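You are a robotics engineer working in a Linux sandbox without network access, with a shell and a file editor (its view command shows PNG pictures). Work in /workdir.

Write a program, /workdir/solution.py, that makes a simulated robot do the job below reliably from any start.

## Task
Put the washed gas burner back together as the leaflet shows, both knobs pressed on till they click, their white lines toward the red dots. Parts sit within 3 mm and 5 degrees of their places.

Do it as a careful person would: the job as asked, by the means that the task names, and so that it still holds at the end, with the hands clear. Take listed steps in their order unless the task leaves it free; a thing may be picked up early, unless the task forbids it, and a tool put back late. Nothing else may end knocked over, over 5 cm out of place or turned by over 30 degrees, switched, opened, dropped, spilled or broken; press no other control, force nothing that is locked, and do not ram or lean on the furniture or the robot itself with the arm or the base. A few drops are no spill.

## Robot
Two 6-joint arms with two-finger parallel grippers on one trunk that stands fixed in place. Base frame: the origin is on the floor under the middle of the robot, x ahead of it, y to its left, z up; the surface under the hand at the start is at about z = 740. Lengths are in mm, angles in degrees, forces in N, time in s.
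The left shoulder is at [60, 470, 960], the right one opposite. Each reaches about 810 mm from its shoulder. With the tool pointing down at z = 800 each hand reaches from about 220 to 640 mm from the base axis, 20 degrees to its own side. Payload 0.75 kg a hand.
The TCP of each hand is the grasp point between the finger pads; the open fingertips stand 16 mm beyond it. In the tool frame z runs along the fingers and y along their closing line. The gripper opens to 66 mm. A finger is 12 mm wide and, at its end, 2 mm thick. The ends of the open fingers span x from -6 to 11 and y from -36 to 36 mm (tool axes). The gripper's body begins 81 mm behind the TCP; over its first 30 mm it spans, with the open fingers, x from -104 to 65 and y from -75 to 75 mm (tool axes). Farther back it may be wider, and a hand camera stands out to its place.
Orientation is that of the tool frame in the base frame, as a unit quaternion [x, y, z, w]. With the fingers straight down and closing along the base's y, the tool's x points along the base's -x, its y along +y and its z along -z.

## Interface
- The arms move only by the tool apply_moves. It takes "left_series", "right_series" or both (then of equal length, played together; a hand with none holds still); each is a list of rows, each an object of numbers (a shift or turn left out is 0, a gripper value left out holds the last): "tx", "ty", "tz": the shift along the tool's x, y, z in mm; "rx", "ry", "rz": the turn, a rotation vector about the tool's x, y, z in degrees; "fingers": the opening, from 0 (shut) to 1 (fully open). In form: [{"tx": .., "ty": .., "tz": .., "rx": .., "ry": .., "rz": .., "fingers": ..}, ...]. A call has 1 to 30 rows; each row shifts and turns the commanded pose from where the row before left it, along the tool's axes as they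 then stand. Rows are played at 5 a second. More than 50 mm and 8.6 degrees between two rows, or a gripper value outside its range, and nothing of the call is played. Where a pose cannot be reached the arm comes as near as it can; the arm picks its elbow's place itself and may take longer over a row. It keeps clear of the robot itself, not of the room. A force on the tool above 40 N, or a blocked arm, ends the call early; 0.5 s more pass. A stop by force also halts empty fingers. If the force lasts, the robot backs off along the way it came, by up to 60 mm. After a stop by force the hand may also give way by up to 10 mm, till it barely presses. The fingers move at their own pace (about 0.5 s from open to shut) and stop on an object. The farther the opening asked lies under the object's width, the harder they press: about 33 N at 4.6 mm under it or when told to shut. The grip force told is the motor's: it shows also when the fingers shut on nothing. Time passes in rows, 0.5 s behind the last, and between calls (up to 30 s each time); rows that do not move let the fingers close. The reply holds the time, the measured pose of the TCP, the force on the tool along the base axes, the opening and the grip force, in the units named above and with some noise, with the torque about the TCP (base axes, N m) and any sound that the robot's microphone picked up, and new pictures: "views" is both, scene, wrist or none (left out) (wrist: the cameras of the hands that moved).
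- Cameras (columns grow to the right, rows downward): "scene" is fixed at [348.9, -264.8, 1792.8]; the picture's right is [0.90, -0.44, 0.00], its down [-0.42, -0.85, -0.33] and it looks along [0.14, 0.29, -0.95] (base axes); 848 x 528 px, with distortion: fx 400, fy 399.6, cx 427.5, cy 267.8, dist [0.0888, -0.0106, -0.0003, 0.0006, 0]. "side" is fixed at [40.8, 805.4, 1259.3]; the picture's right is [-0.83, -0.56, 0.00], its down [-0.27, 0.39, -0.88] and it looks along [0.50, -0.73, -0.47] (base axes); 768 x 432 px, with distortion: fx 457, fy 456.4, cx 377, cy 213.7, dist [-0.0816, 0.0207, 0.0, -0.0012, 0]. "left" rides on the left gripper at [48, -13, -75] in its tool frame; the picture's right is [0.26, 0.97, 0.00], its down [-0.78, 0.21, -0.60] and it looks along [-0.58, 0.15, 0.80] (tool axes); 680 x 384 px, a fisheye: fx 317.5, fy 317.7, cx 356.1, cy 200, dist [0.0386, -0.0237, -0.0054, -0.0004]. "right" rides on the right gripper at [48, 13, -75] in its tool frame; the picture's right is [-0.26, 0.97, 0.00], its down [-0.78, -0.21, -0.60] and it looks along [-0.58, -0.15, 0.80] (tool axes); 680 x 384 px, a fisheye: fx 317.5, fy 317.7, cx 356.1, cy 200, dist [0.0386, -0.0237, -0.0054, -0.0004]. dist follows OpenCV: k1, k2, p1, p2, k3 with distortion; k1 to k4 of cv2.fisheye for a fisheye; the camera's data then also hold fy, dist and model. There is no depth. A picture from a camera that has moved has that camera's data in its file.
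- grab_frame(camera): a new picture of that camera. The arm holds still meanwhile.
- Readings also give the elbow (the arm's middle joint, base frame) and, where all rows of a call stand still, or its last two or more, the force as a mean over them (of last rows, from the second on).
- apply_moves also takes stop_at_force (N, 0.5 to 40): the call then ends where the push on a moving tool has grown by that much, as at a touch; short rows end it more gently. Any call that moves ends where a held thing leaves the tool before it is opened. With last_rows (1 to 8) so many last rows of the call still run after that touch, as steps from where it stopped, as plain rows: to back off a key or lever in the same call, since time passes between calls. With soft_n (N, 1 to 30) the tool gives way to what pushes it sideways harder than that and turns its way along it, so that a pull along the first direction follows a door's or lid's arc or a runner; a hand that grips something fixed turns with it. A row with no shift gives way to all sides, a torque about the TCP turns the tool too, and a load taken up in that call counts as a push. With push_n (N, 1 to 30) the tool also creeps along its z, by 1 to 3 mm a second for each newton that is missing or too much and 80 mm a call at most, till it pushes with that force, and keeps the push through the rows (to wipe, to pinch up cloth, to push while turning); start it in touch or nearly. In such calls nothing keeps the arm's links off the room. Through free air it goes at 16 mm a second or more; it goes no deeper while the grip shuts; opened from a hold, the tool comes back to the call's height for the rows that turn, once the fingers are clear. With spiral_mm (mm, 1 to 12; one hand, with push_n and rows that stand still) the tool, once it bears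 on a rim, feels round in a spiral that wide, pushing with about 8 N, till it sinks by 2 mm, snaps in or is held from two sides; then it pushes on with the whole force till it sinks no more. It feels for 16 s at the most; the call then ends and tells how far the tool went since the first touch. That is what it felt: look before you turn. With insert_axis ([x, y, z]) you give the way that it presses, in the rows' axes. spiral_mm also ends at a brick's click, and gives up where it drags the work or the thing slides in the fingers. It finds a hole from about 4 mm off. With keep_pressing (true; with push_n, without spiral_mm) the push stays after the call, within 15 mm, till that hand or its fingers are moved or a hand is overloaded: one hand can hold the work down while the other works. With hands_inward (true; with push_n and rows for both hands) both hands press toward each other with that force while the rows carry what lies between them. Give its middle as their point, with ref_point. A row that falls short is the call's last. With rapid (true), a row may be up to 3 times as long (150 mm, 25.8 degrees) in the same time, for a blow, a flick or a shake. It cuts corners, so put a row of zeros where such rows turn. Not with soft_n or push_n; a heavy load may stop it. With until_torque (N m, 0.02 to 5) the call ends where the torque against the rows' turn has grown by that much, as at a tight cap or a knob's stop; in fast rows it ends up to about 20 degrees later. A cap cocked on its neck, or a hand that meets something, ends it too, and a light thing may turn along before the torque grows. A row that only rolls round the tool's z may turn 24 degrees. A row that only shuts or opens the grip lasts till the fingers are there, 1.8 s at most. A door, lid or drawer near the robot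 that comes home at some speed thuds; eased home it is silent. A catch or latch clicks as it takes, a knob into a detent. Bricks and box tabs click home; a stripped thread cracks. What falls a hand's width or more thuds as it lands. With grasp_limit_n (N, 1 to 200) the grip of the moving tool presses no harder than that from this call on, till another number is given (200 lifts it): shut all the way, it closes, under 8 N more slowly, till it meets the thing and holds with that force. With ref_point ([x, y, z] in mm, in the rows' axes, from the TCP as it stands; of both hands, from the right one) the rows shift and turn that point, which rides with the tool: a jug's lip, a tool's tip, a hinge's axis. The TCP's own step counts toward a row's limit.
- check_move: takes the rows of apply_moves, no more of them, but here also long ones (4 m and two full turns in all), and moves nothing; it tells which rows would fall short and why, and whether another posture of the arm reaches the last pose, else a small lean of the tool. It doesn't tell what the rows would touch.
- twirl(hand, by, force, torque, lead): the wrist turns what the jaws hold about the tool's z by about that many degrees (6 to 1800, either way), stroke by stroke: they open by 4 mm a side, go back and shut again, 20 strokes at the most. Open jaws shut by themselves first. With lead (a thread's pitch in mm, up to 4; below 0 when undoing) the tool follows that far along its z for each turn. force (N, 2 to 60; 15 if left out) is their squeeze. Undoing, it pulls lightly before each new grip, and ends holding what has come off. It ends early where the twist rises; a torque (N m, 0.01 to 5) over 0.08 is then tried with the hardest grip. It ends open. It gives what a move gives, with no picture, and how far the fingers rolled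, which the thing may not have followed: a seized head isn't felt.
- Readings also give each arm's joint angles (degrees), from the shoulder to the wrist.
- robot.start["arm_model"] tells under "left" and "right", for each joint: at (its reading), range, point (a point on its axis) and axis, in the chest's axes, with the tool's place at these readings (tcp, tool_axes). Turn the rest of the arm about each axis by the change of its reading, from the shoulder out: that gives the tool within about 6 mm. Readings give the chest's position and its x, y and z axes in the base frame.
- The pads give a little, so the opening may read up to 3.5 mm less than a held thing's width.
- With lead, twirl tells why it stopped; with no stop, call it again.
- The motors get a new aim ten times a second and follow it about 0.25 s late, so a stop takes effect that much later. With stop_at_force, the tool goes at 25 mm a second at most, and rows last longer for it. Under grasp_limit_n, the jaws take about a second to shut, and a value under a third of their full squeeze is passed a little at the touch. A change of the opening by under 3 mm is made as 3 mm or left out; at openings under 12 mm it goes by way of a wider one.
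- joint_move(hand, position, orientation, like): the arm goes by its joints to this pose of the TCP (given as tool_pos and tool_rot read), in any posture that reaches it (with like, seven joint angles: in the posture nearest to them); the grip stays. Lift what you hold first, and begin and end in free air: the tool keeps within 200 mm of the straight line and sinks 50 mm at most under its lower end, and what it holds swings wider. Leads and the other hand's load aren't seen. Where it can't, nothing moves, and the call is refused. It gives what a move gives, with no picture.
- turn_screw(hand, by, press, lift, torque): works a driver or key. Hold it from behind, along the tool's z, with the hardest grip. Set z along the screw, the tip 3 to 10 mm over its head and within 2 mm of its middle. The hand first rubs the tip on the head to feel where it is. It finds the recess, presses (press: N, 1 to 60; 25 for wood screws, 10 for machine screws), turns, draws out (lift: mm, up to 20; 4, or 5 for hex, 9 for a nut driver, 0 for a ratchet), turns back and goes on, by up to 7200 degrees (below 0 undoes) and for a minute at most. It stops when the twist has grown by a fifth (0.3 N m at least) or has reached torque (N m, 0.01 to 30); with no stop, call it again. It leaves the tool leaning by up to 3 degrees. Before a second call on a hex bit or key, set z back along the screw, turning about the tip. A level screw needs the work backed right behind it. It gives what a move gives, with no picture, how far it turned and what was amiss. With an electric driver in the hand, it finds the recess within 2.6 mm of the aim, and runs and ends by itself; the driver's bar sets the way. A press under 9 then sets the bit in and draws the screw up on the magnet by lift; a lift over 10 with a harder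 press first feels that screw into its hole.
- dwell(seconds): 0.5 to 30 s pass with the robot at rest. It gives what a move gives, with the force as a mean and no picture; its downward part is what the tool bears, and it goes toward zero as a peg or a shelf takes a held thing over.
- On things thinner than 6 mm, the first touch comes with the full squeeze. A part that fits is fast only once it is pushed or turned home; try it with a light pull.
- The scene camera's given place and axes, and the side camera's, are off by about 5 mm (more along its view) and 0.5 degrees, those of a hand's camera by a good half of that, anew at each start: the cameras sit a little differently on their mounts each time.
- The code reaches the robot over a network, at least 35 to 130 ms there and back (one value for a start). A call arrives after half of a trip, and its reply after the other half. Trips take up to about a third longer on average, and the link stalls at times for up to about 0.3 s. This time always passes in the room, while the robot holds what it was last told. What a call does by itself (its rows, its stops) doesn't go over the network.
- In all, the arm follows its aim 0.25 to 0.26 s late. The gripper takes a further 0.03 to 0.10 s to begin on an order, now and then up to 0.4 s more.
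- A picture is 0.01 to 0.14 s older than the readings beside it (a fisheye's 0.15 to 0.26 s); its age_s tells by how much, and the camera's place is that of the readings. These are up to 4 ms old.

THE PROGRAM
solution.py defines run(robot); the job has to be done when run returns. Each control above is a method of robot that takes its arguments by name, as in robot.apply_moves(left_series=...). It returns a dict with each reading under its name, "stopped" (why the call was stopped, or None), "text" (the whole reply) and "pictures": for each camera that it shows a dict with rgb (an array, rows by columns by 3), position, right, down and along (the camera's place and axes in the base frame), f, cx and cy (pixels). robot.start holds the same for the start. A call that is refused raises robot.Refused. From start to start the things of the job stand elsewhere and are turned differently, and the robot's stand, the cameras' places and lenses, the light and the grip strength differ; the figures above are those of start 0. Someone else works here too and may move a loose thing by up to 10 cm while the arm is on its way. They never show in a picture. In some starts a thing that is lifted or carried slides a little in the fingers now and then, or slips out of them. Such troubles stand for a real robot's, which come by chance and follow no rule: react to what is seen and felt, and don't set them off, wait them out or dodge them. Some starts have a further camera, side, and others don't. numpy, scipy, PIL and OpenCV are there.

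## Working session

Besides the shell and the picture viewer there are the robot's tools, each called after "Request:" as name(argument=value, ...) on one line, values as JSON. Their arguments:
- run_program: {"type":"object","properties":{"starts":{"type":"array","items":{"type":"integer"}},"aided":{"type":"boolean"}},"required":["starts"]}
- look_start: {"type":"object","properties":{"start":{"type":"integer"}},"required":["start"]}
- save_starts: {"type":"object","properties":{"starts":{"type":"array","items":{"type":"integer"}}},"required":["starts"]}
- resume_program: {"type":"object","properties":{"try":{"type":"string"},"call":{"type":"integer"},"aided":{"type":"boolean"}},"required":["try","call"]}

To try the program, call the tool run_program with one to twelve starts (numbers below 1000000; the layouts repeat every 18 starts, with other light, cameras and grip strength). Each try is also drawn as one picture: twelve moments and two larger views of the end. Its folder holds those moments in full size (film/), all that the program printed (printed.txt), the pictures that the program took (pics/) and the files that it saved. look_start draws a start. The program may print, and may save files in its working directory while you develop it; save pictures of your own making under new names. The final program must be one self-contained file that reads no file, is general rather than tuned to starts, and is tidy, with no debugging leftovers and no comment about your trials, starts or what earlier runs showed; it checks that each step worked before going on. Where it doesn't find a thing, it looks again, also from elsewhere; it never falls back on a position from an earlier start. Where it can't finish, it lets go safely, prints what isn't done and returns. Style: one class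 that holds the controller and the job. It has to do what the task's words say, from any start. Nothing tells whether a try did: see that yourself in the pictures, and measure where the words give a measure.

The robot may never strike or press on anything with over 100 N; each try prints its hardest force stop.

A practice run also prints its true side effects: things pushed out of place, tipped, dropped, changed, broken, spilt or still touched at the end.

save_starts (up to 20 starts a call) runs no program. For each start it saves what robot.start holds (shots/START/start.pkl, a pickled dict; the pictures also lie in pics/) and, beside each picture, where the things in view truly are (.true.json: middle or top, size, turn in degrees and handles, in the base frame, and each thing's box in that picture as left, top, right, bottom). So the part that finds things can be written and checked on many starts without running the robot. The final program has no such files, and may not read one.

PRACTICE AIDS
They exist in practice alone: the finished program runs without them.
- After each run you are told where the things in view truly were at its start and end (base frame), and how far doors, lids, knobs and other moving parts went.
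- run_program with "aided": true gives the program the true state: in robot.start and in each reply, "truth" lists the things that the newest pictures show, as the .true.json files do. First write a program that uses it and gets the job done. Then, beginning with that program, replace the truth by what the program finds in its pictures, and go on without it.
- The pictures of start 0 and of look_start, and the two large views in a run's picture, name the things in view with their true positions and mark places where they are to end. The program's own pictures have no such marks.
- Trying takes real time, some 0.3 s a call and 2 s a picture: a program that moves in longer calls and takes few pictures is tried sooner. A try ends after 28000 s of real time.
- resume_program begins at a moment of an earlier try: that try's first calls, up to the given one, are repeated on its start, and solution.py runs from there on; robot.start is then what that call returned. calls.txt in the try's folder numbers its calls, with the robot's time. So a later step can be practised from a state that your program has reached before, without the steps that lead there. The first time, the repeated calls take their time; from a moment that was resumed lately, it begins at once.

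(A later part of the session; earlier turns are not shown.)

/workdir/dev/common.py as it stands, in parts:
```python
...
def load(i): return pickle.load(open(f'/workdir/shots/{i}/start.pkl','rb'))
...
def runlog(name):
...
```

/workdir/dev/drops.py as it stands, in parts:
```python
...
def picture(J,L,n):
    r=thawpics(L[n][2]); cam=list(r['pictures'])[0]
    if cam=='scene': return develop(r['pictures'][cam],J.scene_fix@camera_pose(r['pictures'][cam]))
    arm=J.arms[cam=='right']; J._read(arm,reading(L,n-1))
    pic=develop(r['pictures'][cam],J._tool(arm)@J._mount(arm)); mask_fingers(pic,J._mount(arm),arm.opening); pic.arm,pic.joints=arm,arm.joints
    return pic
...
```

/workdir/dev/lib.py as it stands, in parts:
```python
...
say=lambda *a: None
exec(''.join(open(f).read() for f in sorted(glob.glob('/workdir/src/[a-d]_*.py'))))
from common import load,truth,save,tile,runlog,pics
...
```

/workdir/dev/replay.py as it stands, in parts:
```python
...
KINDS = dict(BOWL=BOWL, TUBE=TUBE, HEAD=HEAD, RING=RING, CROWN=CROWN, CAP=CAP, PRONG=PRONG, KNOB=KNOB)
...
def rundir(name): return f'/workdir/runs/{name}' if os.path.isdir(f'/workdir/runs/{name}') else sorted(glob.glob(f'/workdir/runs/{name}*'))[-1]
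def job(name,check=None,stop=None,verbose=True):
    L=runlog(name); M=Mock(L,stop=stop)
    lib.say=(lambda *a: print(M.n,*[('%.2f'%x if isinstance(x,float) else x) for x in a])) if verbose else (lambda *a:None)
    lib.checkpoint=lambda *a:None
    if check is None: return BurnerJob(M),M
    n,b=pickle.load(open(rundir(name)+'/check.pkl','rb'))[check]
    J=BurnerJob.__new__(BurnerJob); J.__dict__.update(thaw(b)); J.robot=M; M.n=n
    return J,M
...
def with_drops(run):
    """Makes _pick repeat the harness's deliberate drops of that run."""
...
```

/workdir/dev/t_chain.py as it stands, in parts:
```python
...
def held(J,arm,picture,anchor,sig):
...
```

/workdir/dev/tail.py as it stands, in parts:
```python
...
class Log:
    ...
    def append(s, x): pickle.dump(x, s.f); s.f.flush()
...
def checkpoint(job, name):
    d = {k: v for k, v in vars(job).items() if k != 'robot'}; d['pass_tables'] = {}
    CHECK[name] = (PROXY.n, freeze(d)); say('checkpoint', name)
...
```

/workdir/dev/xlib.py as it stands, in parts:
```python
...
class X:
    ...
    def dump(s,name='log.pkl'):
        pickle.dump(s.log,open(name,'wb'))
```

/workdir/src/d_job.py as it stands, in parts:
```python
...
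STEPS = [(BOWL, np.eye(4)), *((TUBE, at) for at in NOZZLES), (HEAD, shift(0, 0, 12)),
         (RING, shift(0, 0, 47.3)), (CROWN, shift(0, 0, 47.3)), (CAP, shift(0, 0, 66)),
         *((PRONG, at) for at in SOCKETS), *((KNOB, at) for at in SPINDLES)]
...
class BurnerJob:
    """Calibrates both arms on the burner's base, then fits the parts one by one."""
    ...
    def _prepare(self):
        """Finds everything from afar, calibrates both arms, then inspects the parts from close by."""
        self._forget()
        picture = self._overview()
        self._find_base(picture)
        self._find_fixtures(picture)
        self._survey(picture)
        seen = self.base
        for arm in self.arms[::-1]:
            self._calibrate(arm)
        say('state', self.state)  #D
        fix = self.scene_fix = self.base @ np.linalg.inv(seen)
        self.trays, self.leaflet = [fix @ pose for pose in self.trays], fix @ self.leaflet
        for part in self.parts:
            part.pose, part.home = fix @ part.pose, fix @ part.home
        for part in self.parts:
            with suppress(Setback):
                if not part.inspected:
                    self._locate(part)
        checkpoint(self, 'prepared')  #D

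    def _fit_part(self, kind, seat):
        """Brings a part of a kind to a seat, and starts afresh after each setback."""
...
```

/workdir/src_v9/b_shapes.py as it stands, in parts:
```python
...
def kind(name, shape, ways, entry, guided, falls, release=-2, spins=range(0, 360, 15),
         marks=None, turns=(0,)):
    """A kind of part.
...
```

```bash
cd /workdir && cat src/a_geometry.py
```

```text
"""Puts the washed gas burner back together in the order of its leaflet.

Lengths are in mm and angles in degrees. A pose is a 4 x 4 matrix, a twist is a shift followed by
a rotation vector, and the covariance of a pose is that of a twist in the thing's own axes.
Things are found and measured by laying the outlines of their shapes on the edges in a picture.
"""
from contextlib import suppress
from itertools import chain, product
from types import SimpleNamespace as Record

import cv2
import numpy as np
from scipy.spatial import cKDTree
from scipy.spatial.transform import Rotation

# ------------------------------------------------------------------------------------------ poses


def shift(*xyz):
    xyz = np.asarray(xyz[0] if len(xyz) == 1 else xyz, float)
    pose = np.tile(np.eye(4), xyz.shape[:-1] + (1, 1))
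    pose[..., :3, 3] = xyz
    return pose


def turn(axis, degrees):
    angle = np.radians(degrees)
    i, j = {'x': (1, 2), 'y': (2, 0), 'z': (0, 1)}[axis]
    pose = np.tile(np.eye(4), np.shape(angle) + (1, 1))
    pose[..., i, i] = pose[..., j, j] = np.cos(angle)
    pose[..., j, i], pose[..., i, j] = np.sin(angle), -np.sin(angle)
    return pose


def twist(vector):
    vector = np.asarray(vector, float)
    pose = shift(vector[..., :3])
    pose[..., :3, :3] = Rotation.from_rotvec(vector[..., 3:], degrees=True).as_matrix()
    return pose


def untwist(pose):
    spin = Rotation.from_matrix(pose[..., :3, :3]).as_rotvec(degrees=True)
    return np.concatenate([pose[..., :3, 3], spin], -1)


def between(first, second):
    """The second pose in the axes of the first."""
    return np.linalg.inv(first) @ second


def apply(pose, points):
    """Points (n x 3) carried by one pose or by each of many."""
    return points @ np.swapaxes(pose[..., :3, :3], -1, -2) + pose[..., None, :3, 3]


def spread(sigmas, frame=np.eye(4)):
    """Covariance of a pose that is uncertain along and about the axes of a frame given in it."""
    carry = untwist(frame @ twist(1e-4 * np.diag(sigmas)) @ np.linalg.inv(frame)) / 1e-4
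    return carry.T @ carry


def unit(vectors):
    return vectors / (np.linalg.norm(vectors, axis=-1, keepdims=True) + 1e-12)


def ramp(value, low, high):
    return np.clip((value - low) / (high - low), 0, 1)


def tilt(pose):
    return np.degrees(np.arccos(np.clip(pose[..., 2, 2], -1, 1)))


def heading(pose):
    return np.degrees(np.arctan2(pose[1, 0] - pose[0, 1], pose[0, 0] + pose[1, 1]))


def middle(kind, pose):
    return pose[:3, :3] @ kind.middle + pose[:3, 3]


def level_axes(kind, pose):
    """Axes like the robot's at the lowest level of a part, given in the part's own."""
    foot = *middle(kind, pose)[:2], apply(pose, kind.points)[:, 2].min()
    return between(pose, shift(foot))


def likeliest(cov, misses):
    """Where in a plane to try next for a hole, given the doubt about it and the tries that missed."""
    spots = np.array(list(product(np.arange(-7, 7.1, 0.25), repeat=2)))
    chances = np.exp(-0.5 * np.sum(spots @ np.linalg.inv(cov) * spots, 1))
    for miss in misses:
        chances *= 1 - 0.85 * np.exp(-0.5 * np.sum((spots - miss) ** 2, 1))
    return spots[chances.argmax()]


def pointing(yaw, lean):
    """A tool that points down, its camera at the rear, leaning forward along that yaw."""
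    return turn('z', yaw) @ turn('y', 180 - np.asarray(lean, float))


# ------------------------------------------------------------------------------------------- arms

SHOULDERS = {'left': np.array([60., 470, 960]), 'right': np.array([60., -470, 960])}
JOINT_SIGNS = {'left': np.array([-1, 1, 1, -1, 1, -1]), 'right': np.ones(6)}
UPPER_ARM, ELBOW_OFFSET, FOREARM, HAND_LENGTH = 300, 59.55, 300, 199.8
LOWEST_JOINTS = np.array([-120, -70, 23, -150, 8, -168])
HIGHEST_JOINTS = np.array([120, 66, 155, 150, 122, 168])
JOINT_SAG = np.array([0, 0.135, 0.075, 0.25, 0.2, 0])        # per mm that a degree lifts the hand
JOINT_PLAY = np.array([0.1, 0.05, 0.36, 0.1, 0.13, 0.1])     # friction, to either side
JOINT_DRAG = np.array([0, 0.085, 0, 0, 0, 0])                # more friction, per mm as above

# The hand in the tool's axes. A finger's sections are z, x from, x to, y from and y to (outward
# from half the opening); the boxes of the body are x from, x to, half of y, z from and z to.
FINGER = np.array([(-84, -36, 29, 8, 28), (-57, -28, 25, 6.5, 27), (-49, -24.6, 26.8, 6, 27),
                   (-44, -23, 25.4, 5.6, 27), (-41, -22, 22, 5.4, 27), (-40, -21.6, 21, 5.3, 21.6),
                   (16.2, -2.5, 8.1, 0, 2)])
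HAND_BODY = np.array([(-35, 32, 75, -112, -74), (40, 64, 26, -100, -60),
                      (-104, -35, 26, -130, -82), (-42, 42, 40, -240, -110)])
PAD = shift(3, 0, 9)   # the place on the fingers that is laid against a part


def forward(hand, joints):
    q = np.moveaxis(joints, -1, 0)
    return (shift(SHOULDERS[hand]) @ turn('z', q[0]) @ turn('y', q[1])
            @ shift(ELBOW_OFFSET, 0, UPPER_ARM) @ turn('y', q[2]) @ shift(0, 0, FOREARM)
            @ turn('z', q[3]) @ turn('y', q[4]) @ turn('z', q[5]) @ shift(0, 0, HAND_LENGTH))


def backward(hand, tool):
    """Joint angles for tool poses; beyond reach the elbow comes out straight."""
    wrist = tool[..., :3, 3] - HAND_LENGTH * tool[..., :3, 2] - SHOULDERS[hand]
    x, y, z = np.moveaxis(wrist, -1, 0)
    upper, bend = np.hypot(UPPER_ARM, ELBOW_OFFSET), np.arctan2(ELBOW_OFFSET, UPPER_ARM)
    span = np.clip(np.linalg.norm(wrist, axis=-1), 50, upper + FOREARM - 1e-6)
    rise = np.arccos((upper ** 2 + span ** 2 - FOREARM ** 2) / (2 * upper * span))
    fold = np.arccos((span ** 2 - upper ** 2 - FOREARM ** 2) / (2 * upper * FOREARM))
    arm = np.degrees([np.arctan2(y, x), np.arctan2(np.hypot(x, y), z) - rise - bend, fold + bend])
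    rest = between(turn('z', arm[0]) @ turn('y', arm[1] + arm[2]), tool)
    return np.stack([*arm, np.degrees(np.arctan2(rest[..., 1, 2], rest[..., 0, 2])), tilt(rest),
                     np.degrees(np.arctan2(rest[..., 2, 1], -rest[..., 2, 0]))], -1)


def jacobian(hand, joints, depth=0):
    """How far a point on the tool's axis moves along x, y and z for a degree of each joint."""
    tools = forward(hand, joints[..., None, :] + 1e-3 * np.vstack([np.zeros(6), np.eye(6)]))
    points = (tools @ (0, 0, depth, 1))[..., :3]
    return np.swapaxes(points[..., 1:, :] - points[..., :1, :], -1, -2) / 1e-3


def lags(hand, joints):
    """By how much the commands lead the joints for the arm's weight, and for their friction."""
    levers = jacobian(hand, joints, -110)[..., 2, :]
    return JOINT_SAG * levers, JOINT_PLAY + JOINT_DRAG * np.abs(levers)


def strain(joints):
    """How awkward a posture is; infinite where the arm cannot take it."""
    margin = np.minimum(joints - LOWEST_JOINTS, HIGHEST_JOINTS - joints)
    cost = (ramp(margin, 14, 0) ** 2).sum(-1) + 2 * ramp(joints[..., 2], 70, 30) ** 2
    cost += (joints[..., 3] / 90) ** 2 + 2 * ramp(joints[..., 4], 28, 8) ** 2
    cost += 0.3 * (joints[..., 5] / 150) ** 2
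    return np.where(margin.min(-1) > 0, cost, np.inf)


def clearance(tools, points, inner, outer, load=None):
    """The least gap between the points and the hand at each tool pose.

    The fingers count at all openings from inner to outer. A load is the pose of a held part in
    the tool's axes and the two corners of the box that it fills.
    """
    centres = tools[:, :3, 3]
    near = np.all((points > centres.min(0) - 170) & (points < centres.max(0) + 170), 1)
    local = apply(np.linalg.inv(tools), np.vstack([points[near], (0, 0, -1e4)])).astype(np.float32)
    x, y, z = local[..., 0], np.abs(local[..., 1]), local[..., 2]
    x0, x1, _, y1 = (np.interp(z, FINGER[:, 0], column) for column in FINGER.T[1:])
    gap = np.maximum.reduce([x0 - x, x - x1, inner / 2 - y, y - y1 - outer / 2,
                             z - FINGER[-1, 0], FINGER[0, 0] - z])
    for x0, x1, half, z0, z1 in HAND_BODY:
        gap = np.minimum(gap, np.maximum.reduce([x0 - x, x - x1, y - half, z0 - z, z - z1]))
    if load is not None:
        pose, low, high = load
        own = apply(np.linalg.inv(pose), local)
        gap = np.minimum(gap, np.maximum(low - own, own - high).max(-1))
    return gap.min(1)


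def hand_corners(opening):
    """The corners of the hand in the tool's axes, those of the fingertips last."""
    body = [(x, side * half, z) for x0, x1, half, z0, z1 in HAND_BODY
            for x, side, z in product((x0, x1), (1, -1), (z0, z1))]
    fingers = [(x, side * (opening / 2 + y1), z) for z, x0, x1, _, y1 in FINGER
               for x, side in product((x0, x1), (1, -1))]
    return np.array(body + fingers)
```

```bash
cd /workdir && sed -i "s#sorted(glob.glob('/workdir/src/\[a-d\]_\*.py'))#sorted(glob.glob('/workdir/'+os.environ.get('SRC','src')+'/[a-d]_*.py'))#" dev/lib.py && grep -n "exec(" dev/lib.py && cat > dev/collect.py <<'E'
"""collect.py RUN : replays a run and stores the job's state before each held measurement / plan / placed measurement"""
from replay import *
import io
def freeze(d):
    class P(pickle.Pickler):
        def persistent_id(s, o):
            for n, k in KINDS.items():
                if o is k: return n
    f = io.BytesIO(); P(f).dump(d); return f.getvalue()
def state(J):
    d={k:v for k,v in vars(J).items() if k!='robot'}; d['pass_tables']={}; d['views']=[]
    return freeze(d)
run=sys.argv[1]; OUT=[]
with_drops(run)
oh=BurnerJob._measure_held
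def mh(self,arm,picture):
    s=state(self); oh(self,arm,picture)
    OUT.append(dict(what='held',n=self.robot.n,state=s,arm=arm.index,kind=arm.held.kind.name,pic_pose=picture.pose,after=arm.held.grip.copy(),cov=arm.held.cov))
BurnerJob._measure_held=mh
ol=BurnerJob._locate
def loc(self,part):
    fell=part.dropped
    s=state(self) if fell else None; n0=self.robot.n
    try: ol(self,part)
    finally:
        if fell: OUT.append(dict(what='fell',n0=n0,n=self.robot.n,before=s,state=state(self),kind=part.kind.name,index=[p is part for p in self.parts].index(True)))
BurnerJob._locate=loc
checks=pickle.load(open(rundir(run)+'/check.pkl','rb'))
names=['prepared']+list(range(12)); tables={}
for a,b in zip(names,names[1:]+[12]):
    if a not in checks: break
    J,M=job(run,a,stop=checks[b][0] if b in checks else None,verbose=False); J.pass_tables=tables
    try: J._fit_part(*STEPS[J.done])
    except (Done,Setback) as e: print(run,a,'ended',repr(e),M.n,flush=True)
os.makedirs('/workdir/dev/data',exist_ok=True)
pickle.dump(OUT,open(f'/workdir/dev/data/{run}.pkl','wb')); print(run,len(OUT))
E
cd dev && (ls ../runs | grep '^021' | OMP_NUM_THREADS=1 OPENBLAS_NUM_THREADS=1 SRC=src_v9 xargs -P2 -n1 python collect.py; ls ../runs | grep '^020' | OMP_NUM_THREADS=1 OPENBLAS_NUM_THREADS=1 SRC=src_v8 xargs -P2 -n1 python collect.py) > collect.log 2>&1 &
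sleep 5; cd /workdir; dev/x <<'E'
L=runlog('021_start184')
print(L[955][2]['truth'])
print(L[955][2]['text'][:1500])
E
```

```text
6:exec(''.join(open(f).read() for f in sorted(glob.glob('/workdir/'+os.environ.get('SRC','src')+'/[a-d]_*.py'))))
[{'name': 'boiling ring', 'centre': [475.0, 111.0, 791.0], 'size': [230.0, 302.0, 102.0], 'yaw': -88.0, 'tilt': 0, 'foot_top_z': [740.0, 842.0]}, {'name': 'drip bowl', 'centre': [495.0, 111.0, 819.0], 'size': [150.0, 150.0, 17.0], 'yaw': -137.0, 'tilt': 0, 'foot_top_z': [810.0, 827.0]}, {'name': 'mixer tube', 'centre': [495.0, 96.0, 841.0], 'size': [16.0, 16.0, 22.0], 'yaw': -119.0, 'tilt': 0, 'foot_top_z': [830.0, 852.0]}, {'name': 'mixer tube', 'centre': [493.0, 127.0, 841.0], 'size': [16.0, 16.0, 22.0], 'yaw': -126.0, 'tilt': 180, 'foot_top_z': [830.0, 852.0]}, {'name': 'burner head', 'centre': [495.0, 112.0, 848.0], 'size': [100.0, 100.0, 53.0], 'yaw': -179.0, 'tilt': 0, 'foot_top_z': [822.0, 875.0]}, {'name': 'flame ring', 'centre': [495.0, 112.0, 864.0], 'size': [102.0, 102.0, 13.0], 'yaw': -150.0, 'tilt': 0, 'foot_top_z': [857.0, 870.0]}, {'name': 'burner crown', 'centre': [495.0, 112.0, 870.0], 'size': [38.0, 38.0, 26.0], 'yaw': -37.0, 'tilt': 0, 'foot_top_z': [857.0, 883.0]}, {'name': 'burner cap', 'centre': [495.0, 112.0, 884.0], 'size': [44.0, 44.0, 16.0], 'yaw': -59.0, 'tilt': 0, 'foot_top_z': [876.0, 892.0]}, {'name': 'pan prong', 'centre': [549.0, 63.0, 856.0], 'size': [66.0, 9.0, 93.0], 'yaw': -43.0, 'tilt': 5, 'foot_top_z': [807.0, 904.0]}, {'name': 'pan prong', 'centre': [442.0, 165.0, 890.0], 'size': [66.0, 9.0, 93.0], 'yaw': 139.0, 'tilt': 2, 'foot_top_z': [843.0, 937.0]}, {'name': 'pan prong', 'centre': [444.0, 58.0, 856.0], 'size': [66.0, 9.0, 93.0], 'yaw': -133.0, 'tilt': 3, 'foot_top_z': [808.0, 904.0]}, {'name':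 'pan prong', 'centre': [544.0, 165.0, 855.0], 'size': [66.0, 9.0, 93.0], 'yaw': 47.0, 'tilt': 4, 'foot_top_z': [807.0, 904.0]}, {'name': 'gas knob', 'centre': [440.0, 421.0, 756.0], 'size': [38.0, 38.0, 24.0], 'yaw': 7.0, 'tilt': 0, 'foot_top_z': [744.0, 768.0]}, {'name': 'gas knob', 'centre': [457.0, 475.0, 756.0], 'size': [38.0, 38.0, 24.0], 'yaw': -90.0, 'tilt': 0, 'foot_top_z': [744.0, 768.0]}, {'name': 'cream bowl tray', 'centre': [500.0, 400.0, 746.0], 'size': [270.0, 330.0, 13.0], 'yaw': -90.0, 'tilt': 0, 'foot_top_z': [740.0, 753.0]}, {'name': 'burner leaflet', 'centre': [823.0, 79.0, 873.0], 'size': [420.0, 193.0, 265.0], 'yaw': -81.0, 'tilt': 0, 'foot_top_z': [740.0, 1005.0]}]
taken
```

```bash
cd /workdir && dev/x <<'E'
import collections
C=collections.Counter()
for d in sorted(glob.glob('/workdir/runs/02[01]*')):
    run=os.path.basename(d); L=runlog(run); last={}; B=None; first=collections.Counter()
    for n,(a,k,r) in enumerate(L):
        if not r.get('pictures') or not r.get('truth'): continue
        for t in r['truth']:
            if t['name']=='boiling ring': B=t
        for t in r['truth']:
            if t['name']=='pan prong':
                if n==0: first[t['tilt']]+=1
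                if B and abs(t['centre'][2]-855.5)<2 and np.hypot(*(np.array(t['centre'])-B['centre'])[:2])<110:
                    key=int(round(((t['yaw']-B['yaw'])%360-45)/90))
                    last[key]=(t['tilt'],round(((t['yaw']-B['yaw'])%360-45)-90*key),t['centre'][2],t['foot_top_z'])
    print(run,dict(first),last); C.update(v[0] for v in last.values())
print(C)
E
```

```text
020_start1 {2: 4} {0: (4, 0, 855.0, [807.0, 904.0]), 3: (4, 0, 855.0, [807.0, 904.0]), 1: (4, 0, 855.0, [807.0, 904.0]), 2: (0, 0, 856.0, [810.0, 903.0])}
020_start10 {2: 4} {0: (4, 0, 855.0, [807.0, 904.0]), 3: (3, 0, 856.0, [808.0, 904.0]), 1: (1, -1, 856.0, [809.0, 903.0]), 2: (3, -1, 856.0, [807.0, 904.0])}
020_start11 {2: 4} {0: (1, 0, 856.0, [809.0, 903.0]), 3: (4, 0, 855.0, [807.0, 904.0])}
020_start13 {2: 4} {3: (1, 0, 856.0, [809.0, 903.0]), 1: (1, 0, 856.0, [809.0, 903.0]), 2: (4, 0, 855.0, [807.0, 904.0])}
020_start14 {2: 4} {0: (0, 0, 856.0, [810.0, 903.0]), 3: (0, 0, 856.0, [810.0, 903.0]), 1: (3, 0, 856.0, [808.0, 904.0]), 2: (2, 1, 856.0, [808.0, 904.0])}
020_start15 {2: 4} {0: (2, 0, 856.0, [809.0, 903.0]), 3: (4, 0, 856.0, [807.0, 904.0]), 1: (2, -1, 856.0, [809.0, 903.0])}
020_start16 {2: 4} {0: (0, 0, 856.0, [810.0, 903.0]), 3: (3, 0, 856.0, [807.0, 904.0]), 1: (4, 0, 855.0, [807.0, 904.0]), 2: (4, 0, 855.0, [807.0, 904.0])}
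020_start4 {2: 4} {}
020_start6 {2: 4} {0: (4, 0, 855.0, [807.0, 904.0]), 3: (2, 0, 856.0, [809.0, 904.0]), 1: (4, 0, 855.0, [807.0, 904.0]), 2: (0, 0, 856.0, [810.0, 903.0])}
020_start8 {2: 4} {0: (2, 1, 856.0, [808.0, 904.0]), 3: (0, -1, 856.0, [810.0, 903.0]), 1: (0, 0, 856.0, [810.0, 903.0]), 2: (4, 0, 855.0, [807.0, 904.0])}
021_start180 {2: 4} {0: (0, 0, 856.0, [810.0, 903.0]), 3: (1, 1, 856.0, [809.0, 903.0]), 1: (0, 0, 856.0, [810.0, 903.0])}
021_start182 {2: 4} {0: (4, 0, 855.0, [807.0, 904.0]), 3: (3, 1, 856.0, [807.0, 904.0]), 1: (4, 0, 855.0, [807.0, 904.0])}
021_start183 {2: 4} {0: (4, 0, 855.0, [807.0, 904.0]), 3: (4, 0, 855.0, [807.0, 904.0]), 1: (4, 0, 855.0, [807.0, 904.0]), 2: (1, 0, 856.0, [809.0, 903.0])}
021_start184 {2: 4} {0: (4, 0, 856.0, [807.0, 904.0]), 3: (4, 0, 855.0, [807.0, 904.0]), 1: (4, 0, 855.0, [807.0, 904.0]), 2: (4, 0, 855.0, [807.0, 904.0])}
021_start185 {2: 4} {0: (4, 0, 855.0, [807.0, 904.0]), 3: (5, 0, 856.0, [807.0, 904.0]), 1: (0, 1, 856.0, [810.0, 903.0]), 2: (2, 0, 856.0, [808.0, 904.0])}
021_start187 {3: 4} {0: (0, 0, 856.0, [810.0, 903.0]), 3: (4, 0, 855.0, [807.0, 904.0]), 1: (1, 0, 856.0, [809.0, 903.0]), 2: (2, 0, 856.0, [808.0, 904.0])}
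021_start189 {3: 4} {0: (5, 0, 856.0, [807.0, 904.0]), 3: (2, 0, 856.0, [809.0, 903.0]), 1: (0, 0, 856.0, [810.0, 903.0]), 2: (4, 0, 855.0, [807.0, 904.0])}
021_start192 {2: 4} {0: (0, 0, 856.0, [810.0, 903.0]), 3: (4, 0, 855.0, [807.0, 904.0])}
021_start195 {2: 4} {0: (1, 0, 856.0, [809.0, 903.0]), 3: (2, 0, 856.0, [808.0, 904.0])}
021_start197 {2: 4} {0: (4, 0, 855.0, [807.0, 904.0]), 3: (4, 0, 855.0, [807.0, 904.0]), 1: (1, 1, 856.0, [809.0, 903.0]), 2: (4, 0, 855.0, [807.0, 904.0])}
Counter({4: 28, 0: 13, 1: 9, 2: 9, 3: 5, 5: 2})
```

```bash
cd /workdir
cat dev/collect.log; dev/n 021_start195 120 210 | grep -v " measure " | cut -c1-200 | head -70; dev/p 021_start195 128 130 132 134
```

```text
 120 281 creep [-0.52 0.43 2.64] stalled 0.00 push 2.80
 121 282 creep [-0.48 0.04 0.31] stalled 0.00 push 3.30
 122 283 closed 14.00 15.80
 124 285 held 1.00 1.00 50 [-0.25 -0.78 0.52 -0.22 0.35 -0.01] opening 14.00
 125 287 TESTDROP mixer tube [646.96 353.2 862.25] 15.88
 126 289 !! ['heard: thud']
 126 289 SETBACK test drop
 128 293 tray 1.00 128 [-1.58 -1.57]
 128 293 sought mixer tube True 0.93 [706.04 265.15 748.72] [-0.95 0.31 -0. ]
 130 300 tray 0.48 133 [-1.7 -5.56]
 130 300 tray 0.49 134 [-1.72 -5.71]
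 132 307 sought mixer tube False 0.68 [703.94 262.67 749.26] [-0.96 0.29 0. ]
 134 314 tray 0.64 152 [-0.05 -0.29]
 134 314 tray 0.66 154 [ 0.31 50.96]
 134 314 sought mixer tube False 0.68 [703.94 262.67 749.26] [-0.96 0.29 0. ]
 141 344 tray 0.27 94 [-20.96 0.2 ]
 141 344 tray 0.27 93 [-21.01 7.79]
 141 344 sought mixer tube False 0.68 [703.94 262.67 749.26] [-0.96 0.29 0. ]
 143 350 tray 0.00 44 [-0. -0.]
 143 350 tray 0.16 93 [-54.03 34.1 ]
 143 350 sought mixer tube True 0.94 [706.52 264.96 748.71] [-0.94 0.35 -0. ]
 145 357 tray 0.62 143 [0.11 1.28]
 145 357 tray 0.62 145 [ 0.44 51.29]
 145 357 sought mixer tube False 0.68 [706.52 264.96 748.71] [-0.94 0.35 -0. ]
 148 370 tray 1.00 117 [-4.11 4.25]
 148 370 sought mixer tube False 0.68 [706.52 264.96 748.71] [-0.94 0.35 -0. ]
 150 378 tray 1.00 138 [6.45 3.29]
 150 378 sought mixer tube False 0.68 [706.52 264.96 748.71] [-0.94 0.35 -0. ]
 152 387 tray 0.98 171 [-4.13 -1.34]
 152 387 sought mixer tube False 0.68 [706.52 264.96 748.71] [-0.94 0.35 -0. ]
 154 394 tray 0.86 201 [-0.24 -2.53]
 154 394 sought mixer tube False 0.68 [706.52 264.96 748.71] [-0.94 0.35 -0. ]
 156 401 tray 0.98 128 [ 1.21 -2.36]
 156 401 sought mixer tube False 0.68 [706.52 264.96 748.71] [-0.94 0.35 -0. ]
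 158 409 tray 1.00 183 [2.08 4.57]
 158 409 sought mixer tube False 0.68 [706.52 264.96 748.71] [-0.94 0.35 -0. ]
 160 415 tray 1.00 218 [-0.45 -2.16]
 160 415 sought mixer tube False 0.68 [706.52 264.96 748.71] [-0.94 0.35 -0. ]
 162 422 tray 1.00 181 [-0.15 -2.73]
 162 422 sought mixer tube True 0.82 [705.94 267.34 748.69] [-0.94 0.35 -0. ]
 165 436 tray 0.64 153 [-0.78 0.46]
 165 436 tray 0.65 153 [-0.44 47.8 ]
 165 436 sought mixer tube False 0.68 [705.94 267.34 748.69] [-0.94 0.35 -0. ]
 168 449 tray 1.00 150 [2.94 5.57]
 168 449 sought mixer tube False 0.68 [705.94 267.34 748.69] [-0.94 0.35 -0. ]
 170 456 tray 1.00 139 [-0.78 -2.88]
 170 456 sought mixer tube False 0.68 [705.94 267.34 748.69] [-0.94 0.35 -0. ]
 172 467 tray 0.97 168 [-0.17 -0.68]
 172 467 sought mixer tube True 0.79 [707.93 265.66 748.76] [-0.94 0.35 -0. ]
 175 482 tray 0.61 137 [-3.23 4.18]
 175 482 tray 0.61 137 [-2.88 48.75]
 175 482 sought mixer tube False 0.68 [707.93 265.66 748.76] [-0.94 0.35 -0. ]
 178 496 tray 0.95 131 [-7.41 3.05]
 178 496 sought mixer tube False 0.68 [707.93 265.66 748.76] [-0.94 0.35 -0. ]
 180 505 tray 1.00 96 [-0.15 -2.75]
 180 505 sought mixer tube False 0.68 [707.93 265.66 748.76] [-0.94 0.35 -0. ]
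 183 518 tray 1.00 43 [-1.03 -3.57]
 183 518 tray 1.00 43 [-1.05 -4.16]
 183 518 sought mixer tube True 0.72 [788.51 88.87 748.62] [ 0.26 0.97 -0. ]
 189 540 tray 0.96 140 [1.66 0.1 ]
 189 540 sought mixer tube False 0.68 [788.51 88.87 748.62] [ 0.26 0.97 -0. ]
 191 551 tray 1.00 174 [-0.83 -0.66]
 191 551 sought mixer tube False 0.68 [788.51 88.87 748.62] [ 0.26 0.97 -0. ]
 193 559 tray 1.00 111 [-0.2 -1.02]
 193 559 sought mixer tube True 0.72 [750.1 -45.46 748.6 ] [-0.04 1. -0. ]
 195 569 tray 1.00 155 [-0.73 1.8 ]
 195 569 sought mixer tube False 0.68 [750.1 -45.46 748.6 ] [-0.04 1. -0. ]
 197 577 tray 1.00 216 [-0.05 -1.04]
 197 577 sought mixer tube False 0.68 [750.1 -45.46 748.6 ] [-0.04 1. -0. ]
 199 586 tray 0.97 120 [ 0.59 -1.21]
```

```bash
cd /workdir && dev/n 021_start195 129 134 | cut -c1-200 | head -50;  dev/n 021_start195 686 715 | grep -v " measure " | cut -c1-200 | head -70; dev/p 021_start195 128 130 132 134 690 692
```

```text
 130 300 tray 0.48 133 [-1.7 -5.56]
 130 300 tray 0.49 134 [-1.72 -5.71]
 130 300 measure mixer tube 0.67 51 [714.47 259.47 749.25] -106.94 89.92 [-2.03 -2.27 0.53]
 132 307 measure mixer tube 0.66 44 [693.89 265.28 748.88] 70.56 89.75 [ 3.57 -3.24 0.3 ]
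 132 307 measure mixer tube 0.05 43 [693.89 265.2 748.85] 70.44 89.77 [ 0. -0.08 -0.03]
 132 307 measure mixer tube 0.96 46 [690.66 271.17 752.96] 70.30 88.41 [ 0.35 2.65 -0.63]
 132 307 measure mixer tube 0.27 44 [691.12 270.94 753.04] 70.57 88.75 [ 0.46 -0.23 0.08]
 132 307 measure mixer tube 0.73 52 [714.66 257.97 748.99] -109.64 90.24 [ 3.09 -4.85 0.4 ]
 132 307 measure mixer tube 0.02 50 [714.66 257.88 748.96] -109.59 90.22 [-0. -0.09 -0.03]
 132 307 measure mixer tube 0.98 53 [711.74 263.51 753.43] -108.41 92.43 [ 0.17 0.68 -0.16]
 132 307 measure mixer tube 0.24 50 [711.81 263.71 753.68] -108.76 91.69 [0.07 0.2 0.25]
 132 307 measure mixer tube 0.52 42 [698.1 268.49 748.69] 53.98 90.16 [-1.07 -1.96 0.11]
 132 307 measure mixer tube 0.00 44 [698.09 268.46 748.68] 53.99 90.16 [-0.01 -0.03 -0.01]
 132 307 measure mixer tube 0.96 45 [690.93 272.01 753.51] 68.06 91.30 [-8.24 1.56 -0.07]
 132 307 measure mixer tube 0.23 44 [691.45 271.19 753.08] 67.14 90.84 [ 0.52 -0.81 -0.43]
 132 307 measure mixer tube 0.29 45 [692.64 260. 748.64] 103.93 90.06 [-0.68 0.18 0.06]
 132 307 measure mixer tube 0.23 40 [691.45 267.88 748.61] 104.51 90.00 [-1.87 8.06 0.03]
 132 307 measure mixer tube 0.81 47 [690.78 266.51 749.79] 88.39 76.87 [-2.54 6.68 -3.79]
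 132 307 measure mixer tube 0.30 46 [688.76 269.87 751.81] 89.11 75.68 [-2.02 3.36 2.02]
 132 307 measure mixer tube 0.42 53 [709.84 271.62 748.71] -62.01 90.09 [-0.63 -2.56 0.12]
 132 307 measure mixer tube 0.31 51 [707.34 273.31 748.41] -65.55 90.07 [-3.13 -0.86 -0.17]
 132 307 measure mixer tube 0.63 51 [710.45 270.63 757.79] -82.67 107.95 [-0.02 -3.54 4.2 ]
 132 307 measure mixer tube 0.35 54 [709.52 272.29 758.91] -83.06 108.42 [-0.94 1.67 1.13]
 132 307 measure mixer tube 0.34 47 [702.59 248.79 748.8 ] -163.56 89.68 [-1.21 -9.26 0.21]
 132 307 measure mixer tube 0.23 53 [702.06 257.08 748.55] -167.23 90.19 [-1.73 -0.97 -0.04]
 132 307 measure mixer tube 0.34 38 [701.15 252.8 754.05] -163.19 90.60 [-2.64 -5.25 0.46]
 132 307 measure mixer tube 0.17 53 [701.79 256.93 749.95] -167.75 91.53 [-2. -1.12 -3.64]
 132 307 measure mixer tube 0.50 44 [693.13 264.06 748.67] 82.71 89.74 [ 0.18 -7.61 0.08]
 132 307 measure mixer tube 0.00 42 [693.13 264.06 748.67] 82.54 89.74 [0. 0. 0.]
 132 307 measure mixer tube 0.98 46 [690.77 269.24 751.51] 78.71 83.28 [-2.17 -2.43 -2.08]
 132 307 measure mixer tube 0.20 44 [691.05 270.72 753.01] 74.25 86.23 [0.27 1.48 1.5 ]
 132 307 measure mixer tube 0.30 53 [691.69 261.53 748.91] 123.44 90.26 [ 9.27 -1.64 0.33]
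 132 307 measure mixer tube 0.30 44 [684.78 263.34 748.68] 115.07 89.89 [2.36 0.17 0.09]
 132 307 measure mixer tube 0.31 49 [684.18 270.51 758.33] 110.44 86.29 [1.77 7.33 4.75]
 132 307 measure mixer tube 0.26 46 [681.74 261.54 751.33] 118.89 89.64 [-0.67 -1.63 -2.25]
 132 307 measure mixer tube 0.35 52 [698.29 256.65 748.57] 167.14 90.02 [ 6.2 1.6 -0.02]
 132 307 measure mixer tube 0.09 47 [693.4 255.65 748.65] 165.22 90.01 [1.31 0.6 0.06]
 132 307 measure mixer tube 0.38 52 [698.43 256.39 747.96] 170.15 86.57 [ 6.33 1.35 -5.63]
 132 307 measure mixer tube 0.17 48 [692.35 254.14 753.83] 165.13 90.62 [ 0.25 -0.9 0.25]
 132 307 measure mixer tube 0.37 54 [708.84 272.95 748.77] -61.20 89.75 [ 7.37 -1.22 0.18]
 132 307 measure mixer tube 0.31 51 [704.74 272.59 748.64] -66.32 90.03 [ 3.27 -1.59 0.05]
 132 307 measure mixer tube 0.38 53 [706.79 276.13 760.23] -76.04 103.05 [5.32 1.96 6.64]
 132 307 measure mixer tube 0.34 53 [702.6 272.15 751.09] -67.93 89.25 [ 1.13 -2.02 -2.5 ]
 132 307 measure mixer tube 0.73 51 [714.31 258.47 749.48] -109.88 90.31 [-0.16 -1. 0.23]
 132 307 measure mixer tube 0.00 50 [714.31 258.49 749.49] -109.83 90.31 [0. 0.02 0.01]
 132 307 measure mixer tube 0.96 53 [712.55 262.49 752.98] -105.11 94.53 [-1.92 3.02 -1.27]
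 132 307 measure mixer tube 0.24 51 [711.87 263.78 753.84] -107.59 92.75 [-0.68 1.29 0.85]
 132 307 sought mixer tube False 0.68 [703.94 262.67 749.26] [-0.96 0.29 0. ]
 134 314 tray 0.64 152 [-0.05 -0.29]
 134 314 tray 0.66 154 [ 0.31 50.96]
 686 1667 held 0.96 0.96 96 [ 0.04 0.48 0.33 0.49 0.02 -0.27] opening 8.60
 687 1670 TESTDROP pan prong [ 550.47 -267.89 881.99] 11.74
 688 1671 SETBACK test drop
 690 1674 tray 0.99 256 [0.5 0.88]
 690 1674 sought pan prong False 0.68 [ 550.47 -267.89 787.78] [0.09 0.18 0.98]
 697 1735 tray 1.00 217 [-0.16 -0.24]
 697 1735 sought pan prong False 0.68 [ 550.47 -267.89 787.78] [0.09 0.18 0.98]
 699 1754 tray 0.92 125 [-0.21 1.47]
 699 1754 sought pan prong False 0.68 [ 550.47 -267.89 787.78] [0.09 0.18 0.98]
 704 1783 tray 1.00 178 [-1.71 0.51]
 704 1783 sought pan prong True 0.68 [422.98 195.81 785.16] [-0.06 0.02 -1. ]
 706 1800 tray 1.00 139 [-0.92 -0.84]
 706 1800 sought pan prong True 0.71 [479.15 194.99 752.02] [-0.87 -0.02 0.49]
 708 1820 tray 0.85 97 [1.96 0.32]
 708 1820 sought pan prong False 0.68 [479.15 194.99 752.02] [-0.87 -0.02 0.49]
 710 1841 tray 1.00 155 [-0.65 -0.62]
 710 1841 sought pan prong False 0.68 [479.15 194.99 752.02] [-0.87 -0.02 0.49]
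 712 1856 tray 0.99 149 [-0.57 0.63]
 712 1856 sought pan prong False 0.68 [479.15 194.99 752.02] [-0.87 -0.02 0.49]
 714 1872 tray 1.00 145 [ 0.92 -1.11]
 714 1872 sought pan prong False 0.68 [479.15 194.99 752.02] [-0.87 -0.02 0.49]
```

View /workdir/v/f.png

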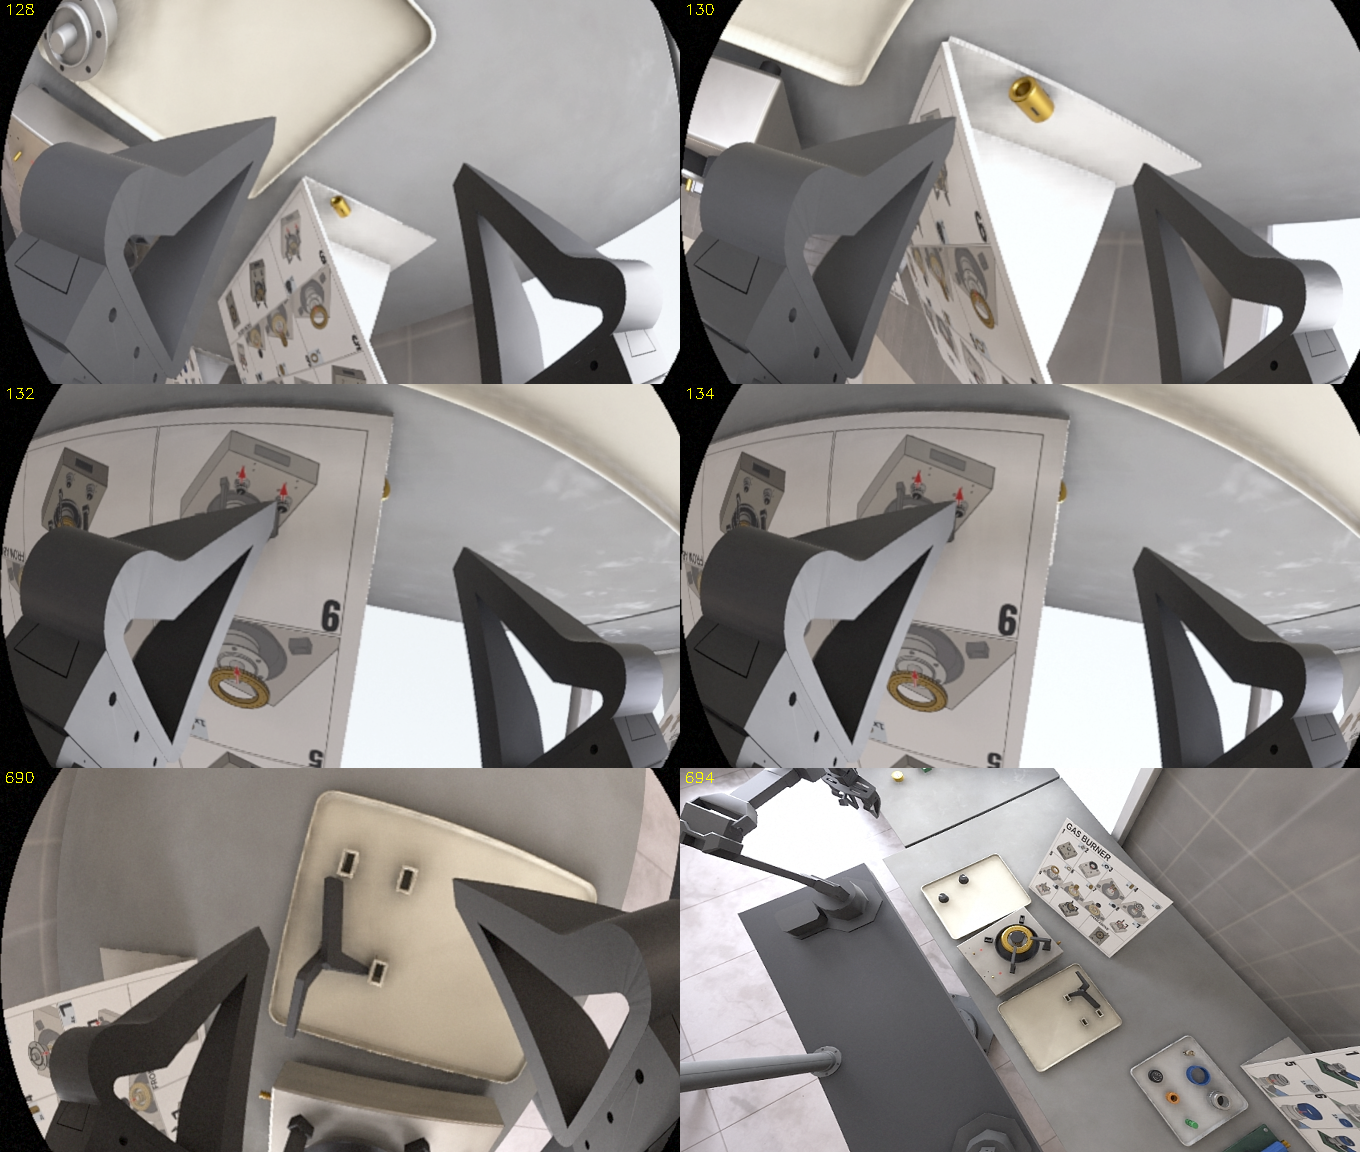

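```bash
cd /workdir && sleep 420; cat dev/collect.log; dev/c 021_start189 186 243 | cut -c1-200 | head -70
```

```text
021_start182 9 ended DeadEnd('no grasp takes the pan prong to its place') 682
021_start182 57
021_start180 9 ended DeadEnd('no grasp takes the pan prong to its place') 897
021_start180 70
021_start183 63
021_start184 108
 186 413 TRUTH [626.0, 231.0, 748.0] tilt 90 yaw -2.00 est [624.75 231.35 748.63] 90.88 [-0.03 -1. -0.02]
 186 413 sits -74.73 [180.45 272.74 -81.69] 90.88 -4.75
 186 413 MOVE mixer tube _pick left 57.12 670 90.00 q [-28.71 47.57 60.68 15.7 59.3 122.1 ]
 196 459 creep [-1.37 -1.19 10.42] stalled 5.36 push 7.50 (6)
 199 463 SETBACK the fingers did not close on the mixer tube
 202 470 TRUTH [626.0, 231.0, 748.0] tilt 90 yaw -2.00 est [624.29 231.27 748.17] 89.45 [0.03 1. 0.01]
 202 470 sits -75.44 [178.25 250.75 -82.42] 89.45 -4.29
 202 470 MOVE mixer tube _pick left 66.97 670 90.00 q [ -16.19 46.31 62.99 -18.2 56.58 -130.6 ]
 218 492 creep [1.37 1.02 0.95] stalled 2.64 push 9.80 (12)
 219 493 closed 21.50 22
 221 495 held 0.65 0.96 48 [ 2.15 1.6 -0.12 -0.08 -0.06 -1.77] opening 21.50
 221 495 MOVE mixer tube _set_down left 12.50 670 90.00 q [-23.42 58.38 45.96 2.69 64.77 -25.4 ]
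 222 500 !! ['stopped in row 9 (left hand): the held thing left the tool; the commanded pose is now the measured one']
 222 500 SETBACK the mixer tube slipped out of the hand
 225 506 sought mixer tube True 1.00 [523.29 290.6 755.25] [-0. -0. 1.]
 229 519 sought mixer tube False 0.68 [523.77 291.42 755.13] [-0. -0. 1.]
 231 532 sought mixer tube False 0.68 [523.77 291.42 755.13] [-0. -0. 1.]
 237 565 sought mixer tube True 1.00 [442.86 266.4 755.25] [-0. -0. 1.]
 241 577 sought mixer tube True 0.96 [443.13 267.2 755.4 ] [ 0. -0. 1.]
 241 577 TRUTH [444.0, 267.0, 755.0] tilt 180 yaw 15.00 est [443.13 267.2 755.4 ] 0.02 [ 0. -0. 1.]
 243 591 sought knob False 0.68 [392.51 336.32 756.18] [ 0. -0. 1.]
 243 591 TRUTH [444.0, 267.0, 755.0] tilt 180 yaw 15.00 est [442.15 267. 755.35] 0.03 [ 0. -0. 1.]
 243 591 sits -86.13 [ -0.95 306.83 -86.14] 0.03 -2.97
 243 591 MOVE mixer tube _pick left 3.88 174 28.00 q [-39.43 27.06 97.12 20.29 61.23 67.1 ]
```

```bash
cd /workdir && ls runs | head -40; grep -n -B12 -A22 "spiral_mm" runs/012*/solution.py | grep -v b64decode | cut -c1-180 | head -90; grep -n "spiral\|!!" runs/012*/notes.txt | cut -c1-400 | head -20
```

```text
002_start0
003_start13
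003_start3
004_start7
005_start0
006_start0
007_start0
008_start0
009_start0
010_start0
011_start0
012_start0
013_start0
014_start0
015_start0
015_start12
015_start2
015_start5
015_start7
015_start9
016_start0
017_start0
017_start5
018_start0
018_start1
018_start2
018_start3
018_start4
018_start5
019_start0
019_start12
019_start13
019_start2
019_start3
019_start5
019_start7
019_start9
020_start1
020_start10
020_start11
1286-        open('notes.txt', 'w').write('\n'.join(NOTES) + '\n')
1287-
1288-
1289-def main(robot):
1290-    import base64, zlib
1291-    job = BurnerJob.__new__(BurnerJob)
1293-    job.robot = robot; robot.n = 363
1294-    arm = job.arms[1]
1295-    def near(x, y): return min([p for p in job.parts if p.kind is PRONG], key=lambda p: np.hypot(p.pose[0,3]-x, p.pose[1,3]-y))
1296-    def press(arm, push, spiral, n=3):
1297-        axis = job._tool(arm)[:3, :3].T @ (0, 0, -1)
1298:        kw = dict(spiral_mm=spiral) if spiral else {}
1299-        r = robot.apply_moves(**{arm.name + '_series': [dict(tx=0)] * n}, push_n=push, insert_axis=axis.tolist(), **kw)
1300-        job._read(arm, r); arm.command = arm.joints + arm.middle
1301-        say('press', r['stopped'], r[arm.name + '_contact_force'])
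1302-        return r
1303-    for part, row, seat in ((near(573, -332), 6, SOCKETS[3]), (near(574, -233), 13, SOCKETS[2])):
1304-        job._locate(part)
1305-        leg = Record(arm=arm, row=row, column=0, final=True, goal=job.base @ seat, entry=PRONG.entry, goal_column=0)
1306-        job._pick(part, leg)
1307-        job._move(arm, shift(0, 0, 20) @ job._tool(arm))
1308-        job._measure_held(arm, job._look(arm))
1309-        tool = lambda base, h: shift(0, 0, h) @ base @ seat @ np.linalg.inv(part.grip)
1310-        job._travel(arm, tool(job.base, 17.4 + 25))
1311-        checkpoint(job, 'hover%d' % row)
1312-        for attempt in range(3):
1313-            pic = job._look(arm)
1314-            job._measure_held(arm, pic)
1315-            base = job._measure_base(pic); base = job.base if base is None else base
1316-            job._move(arm, tool(base, 17.4 + 5))
1317-            job._settle(arm, tool(base, 17.4 + 5), part.grip[:3, 3], 0.8)
1318-            say('before', untwist(between(base @ seat, job._tool(arm) @ part.grip)))
1319-            press(arm, 10, 3)
1320-            e = untwist(between(base @ seat, job._tool(arm) @ part.grip))
27: 385   615    !! ['the right tool went since the first touch: [0.2, 0.6, -12.9]', 'stopped in row 3 (right hand): it sank and bears again, or is held from two sides; the commanded pose is now the measured one']
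42: 396   635    !! ['the right tool went since the first touch: [-4.3, -1.1, -18.8]', 'stopped in row 3 (right hand): it sank and bears again, or is held from two sides; the commanded pose is now the measured one']
81: 429   700    !! ['the right tool went since the first touch: [1.1, 0.8, -2.0]']
95: 439   714    !! ['the right tool went since the first touch: [1.0, 0.4, -17.5]', 'stopped in row 3 (right hand): it sank and bears again, or is held from two sides; the commanded pose is now the measured one']
```

```bash
cd /workdir && cat dev/t_fall.py; sleep 400; cat dev/collect.log
```

```text
from t_plan import *
import sys
rng=np.random.default_rng(int(sys.argv[2]) if len(sys.argv)>2 else 0)
K=dict(BOWL=BOWL,TUBE=TUBE,HEAD=HEAD,RING=RING,CROWN=CROWN,CAP=CAP,PRONG=PRONG,KNOB=KNOB)
def gname(k,g):
    h=k.holds[g//len(k.spins)]; c=(h.tool@PAD)[:3,3]
    return '%d/%d/%d'%(round(float(tilt(h.tool@turn('x',180)))),h.width,c[2])
import t_plan; t_plan.gname=gname
tables={}
for name in sys.argv[1].split(','):
  name,n=name.split(':'); k=K[name]
  for rep in range(int(n)):
    i=rng.integers(18); J=world(i); J.pass_tables=tables
    steps=[j for j,(kk,_) in enumerate(STEPS) if kk is k]; step=rng.choice(steps)
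    for kk,seat in STEPS[:step]:
        L=[p for p in J.parts if p.kind is kk and p.seat is None]
        if L:
            p=min(L,key=lambda p:p.pose[0,3]); p.seat=seat; p.pose=J.base@seat
    L=[p for p in J.parts if p.kind is k and p.seat is None]
    if not L: continue
    p=min(L,key=lambda p:p.pose[0,3]); O=cKDTree(J._obstacles(p))
    f=rng.integers(len(k.fallen)) if k is not PRONG else rng.choice(5,p=[.35,.35,.1,.1,.1])
    for _ in range(300):
        T=shift(*middle(k,p.pose)[:2]+rng.normal(0,45,2),0)@turn('z',rng.uniform(0,360))@k.fallen[f][0]
        T=J._grounded(k,T)
        if O.query(apply(T,k.skin.data))[0].min()>3.5 and J._floor(middle(k,T)[None])[0]==744: break
    else: continue
    gap=O.query(apply(T,k.skin.data))[0].min()
    p.pose=T; p.touched=True; t=time.time()
    out=simulate(J,p,STEPS[step][1])
    print(i,name,step,'tilt %.0f'%tilt(T),'at',middle(k,T)[:2].round(),'axis %.0f'%np.degrees(np.arctan2(T[1,2],T[0,2])),'gap %.0f'%gap,out,'%.0fs'%(time.time()-t),flush=True)
021_start182 9 ended DeadEnd('no grasp takes the pan prong to its place') 682
021_start182 57
021_start180 9 ended DeadEnd('no grasp takes the pan prong to its place') 897
021_start180 70
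021_start183 63
021_start184 108
021_start185 108
021_start187 65
021_start189 57
021_start192 8 ended DeadEnd('no grasp takes the pan prong to its place') 658
021_start192 9 ended DeadEnd('no grasp takes the pan prong to its place') 668
021_start192 47
```

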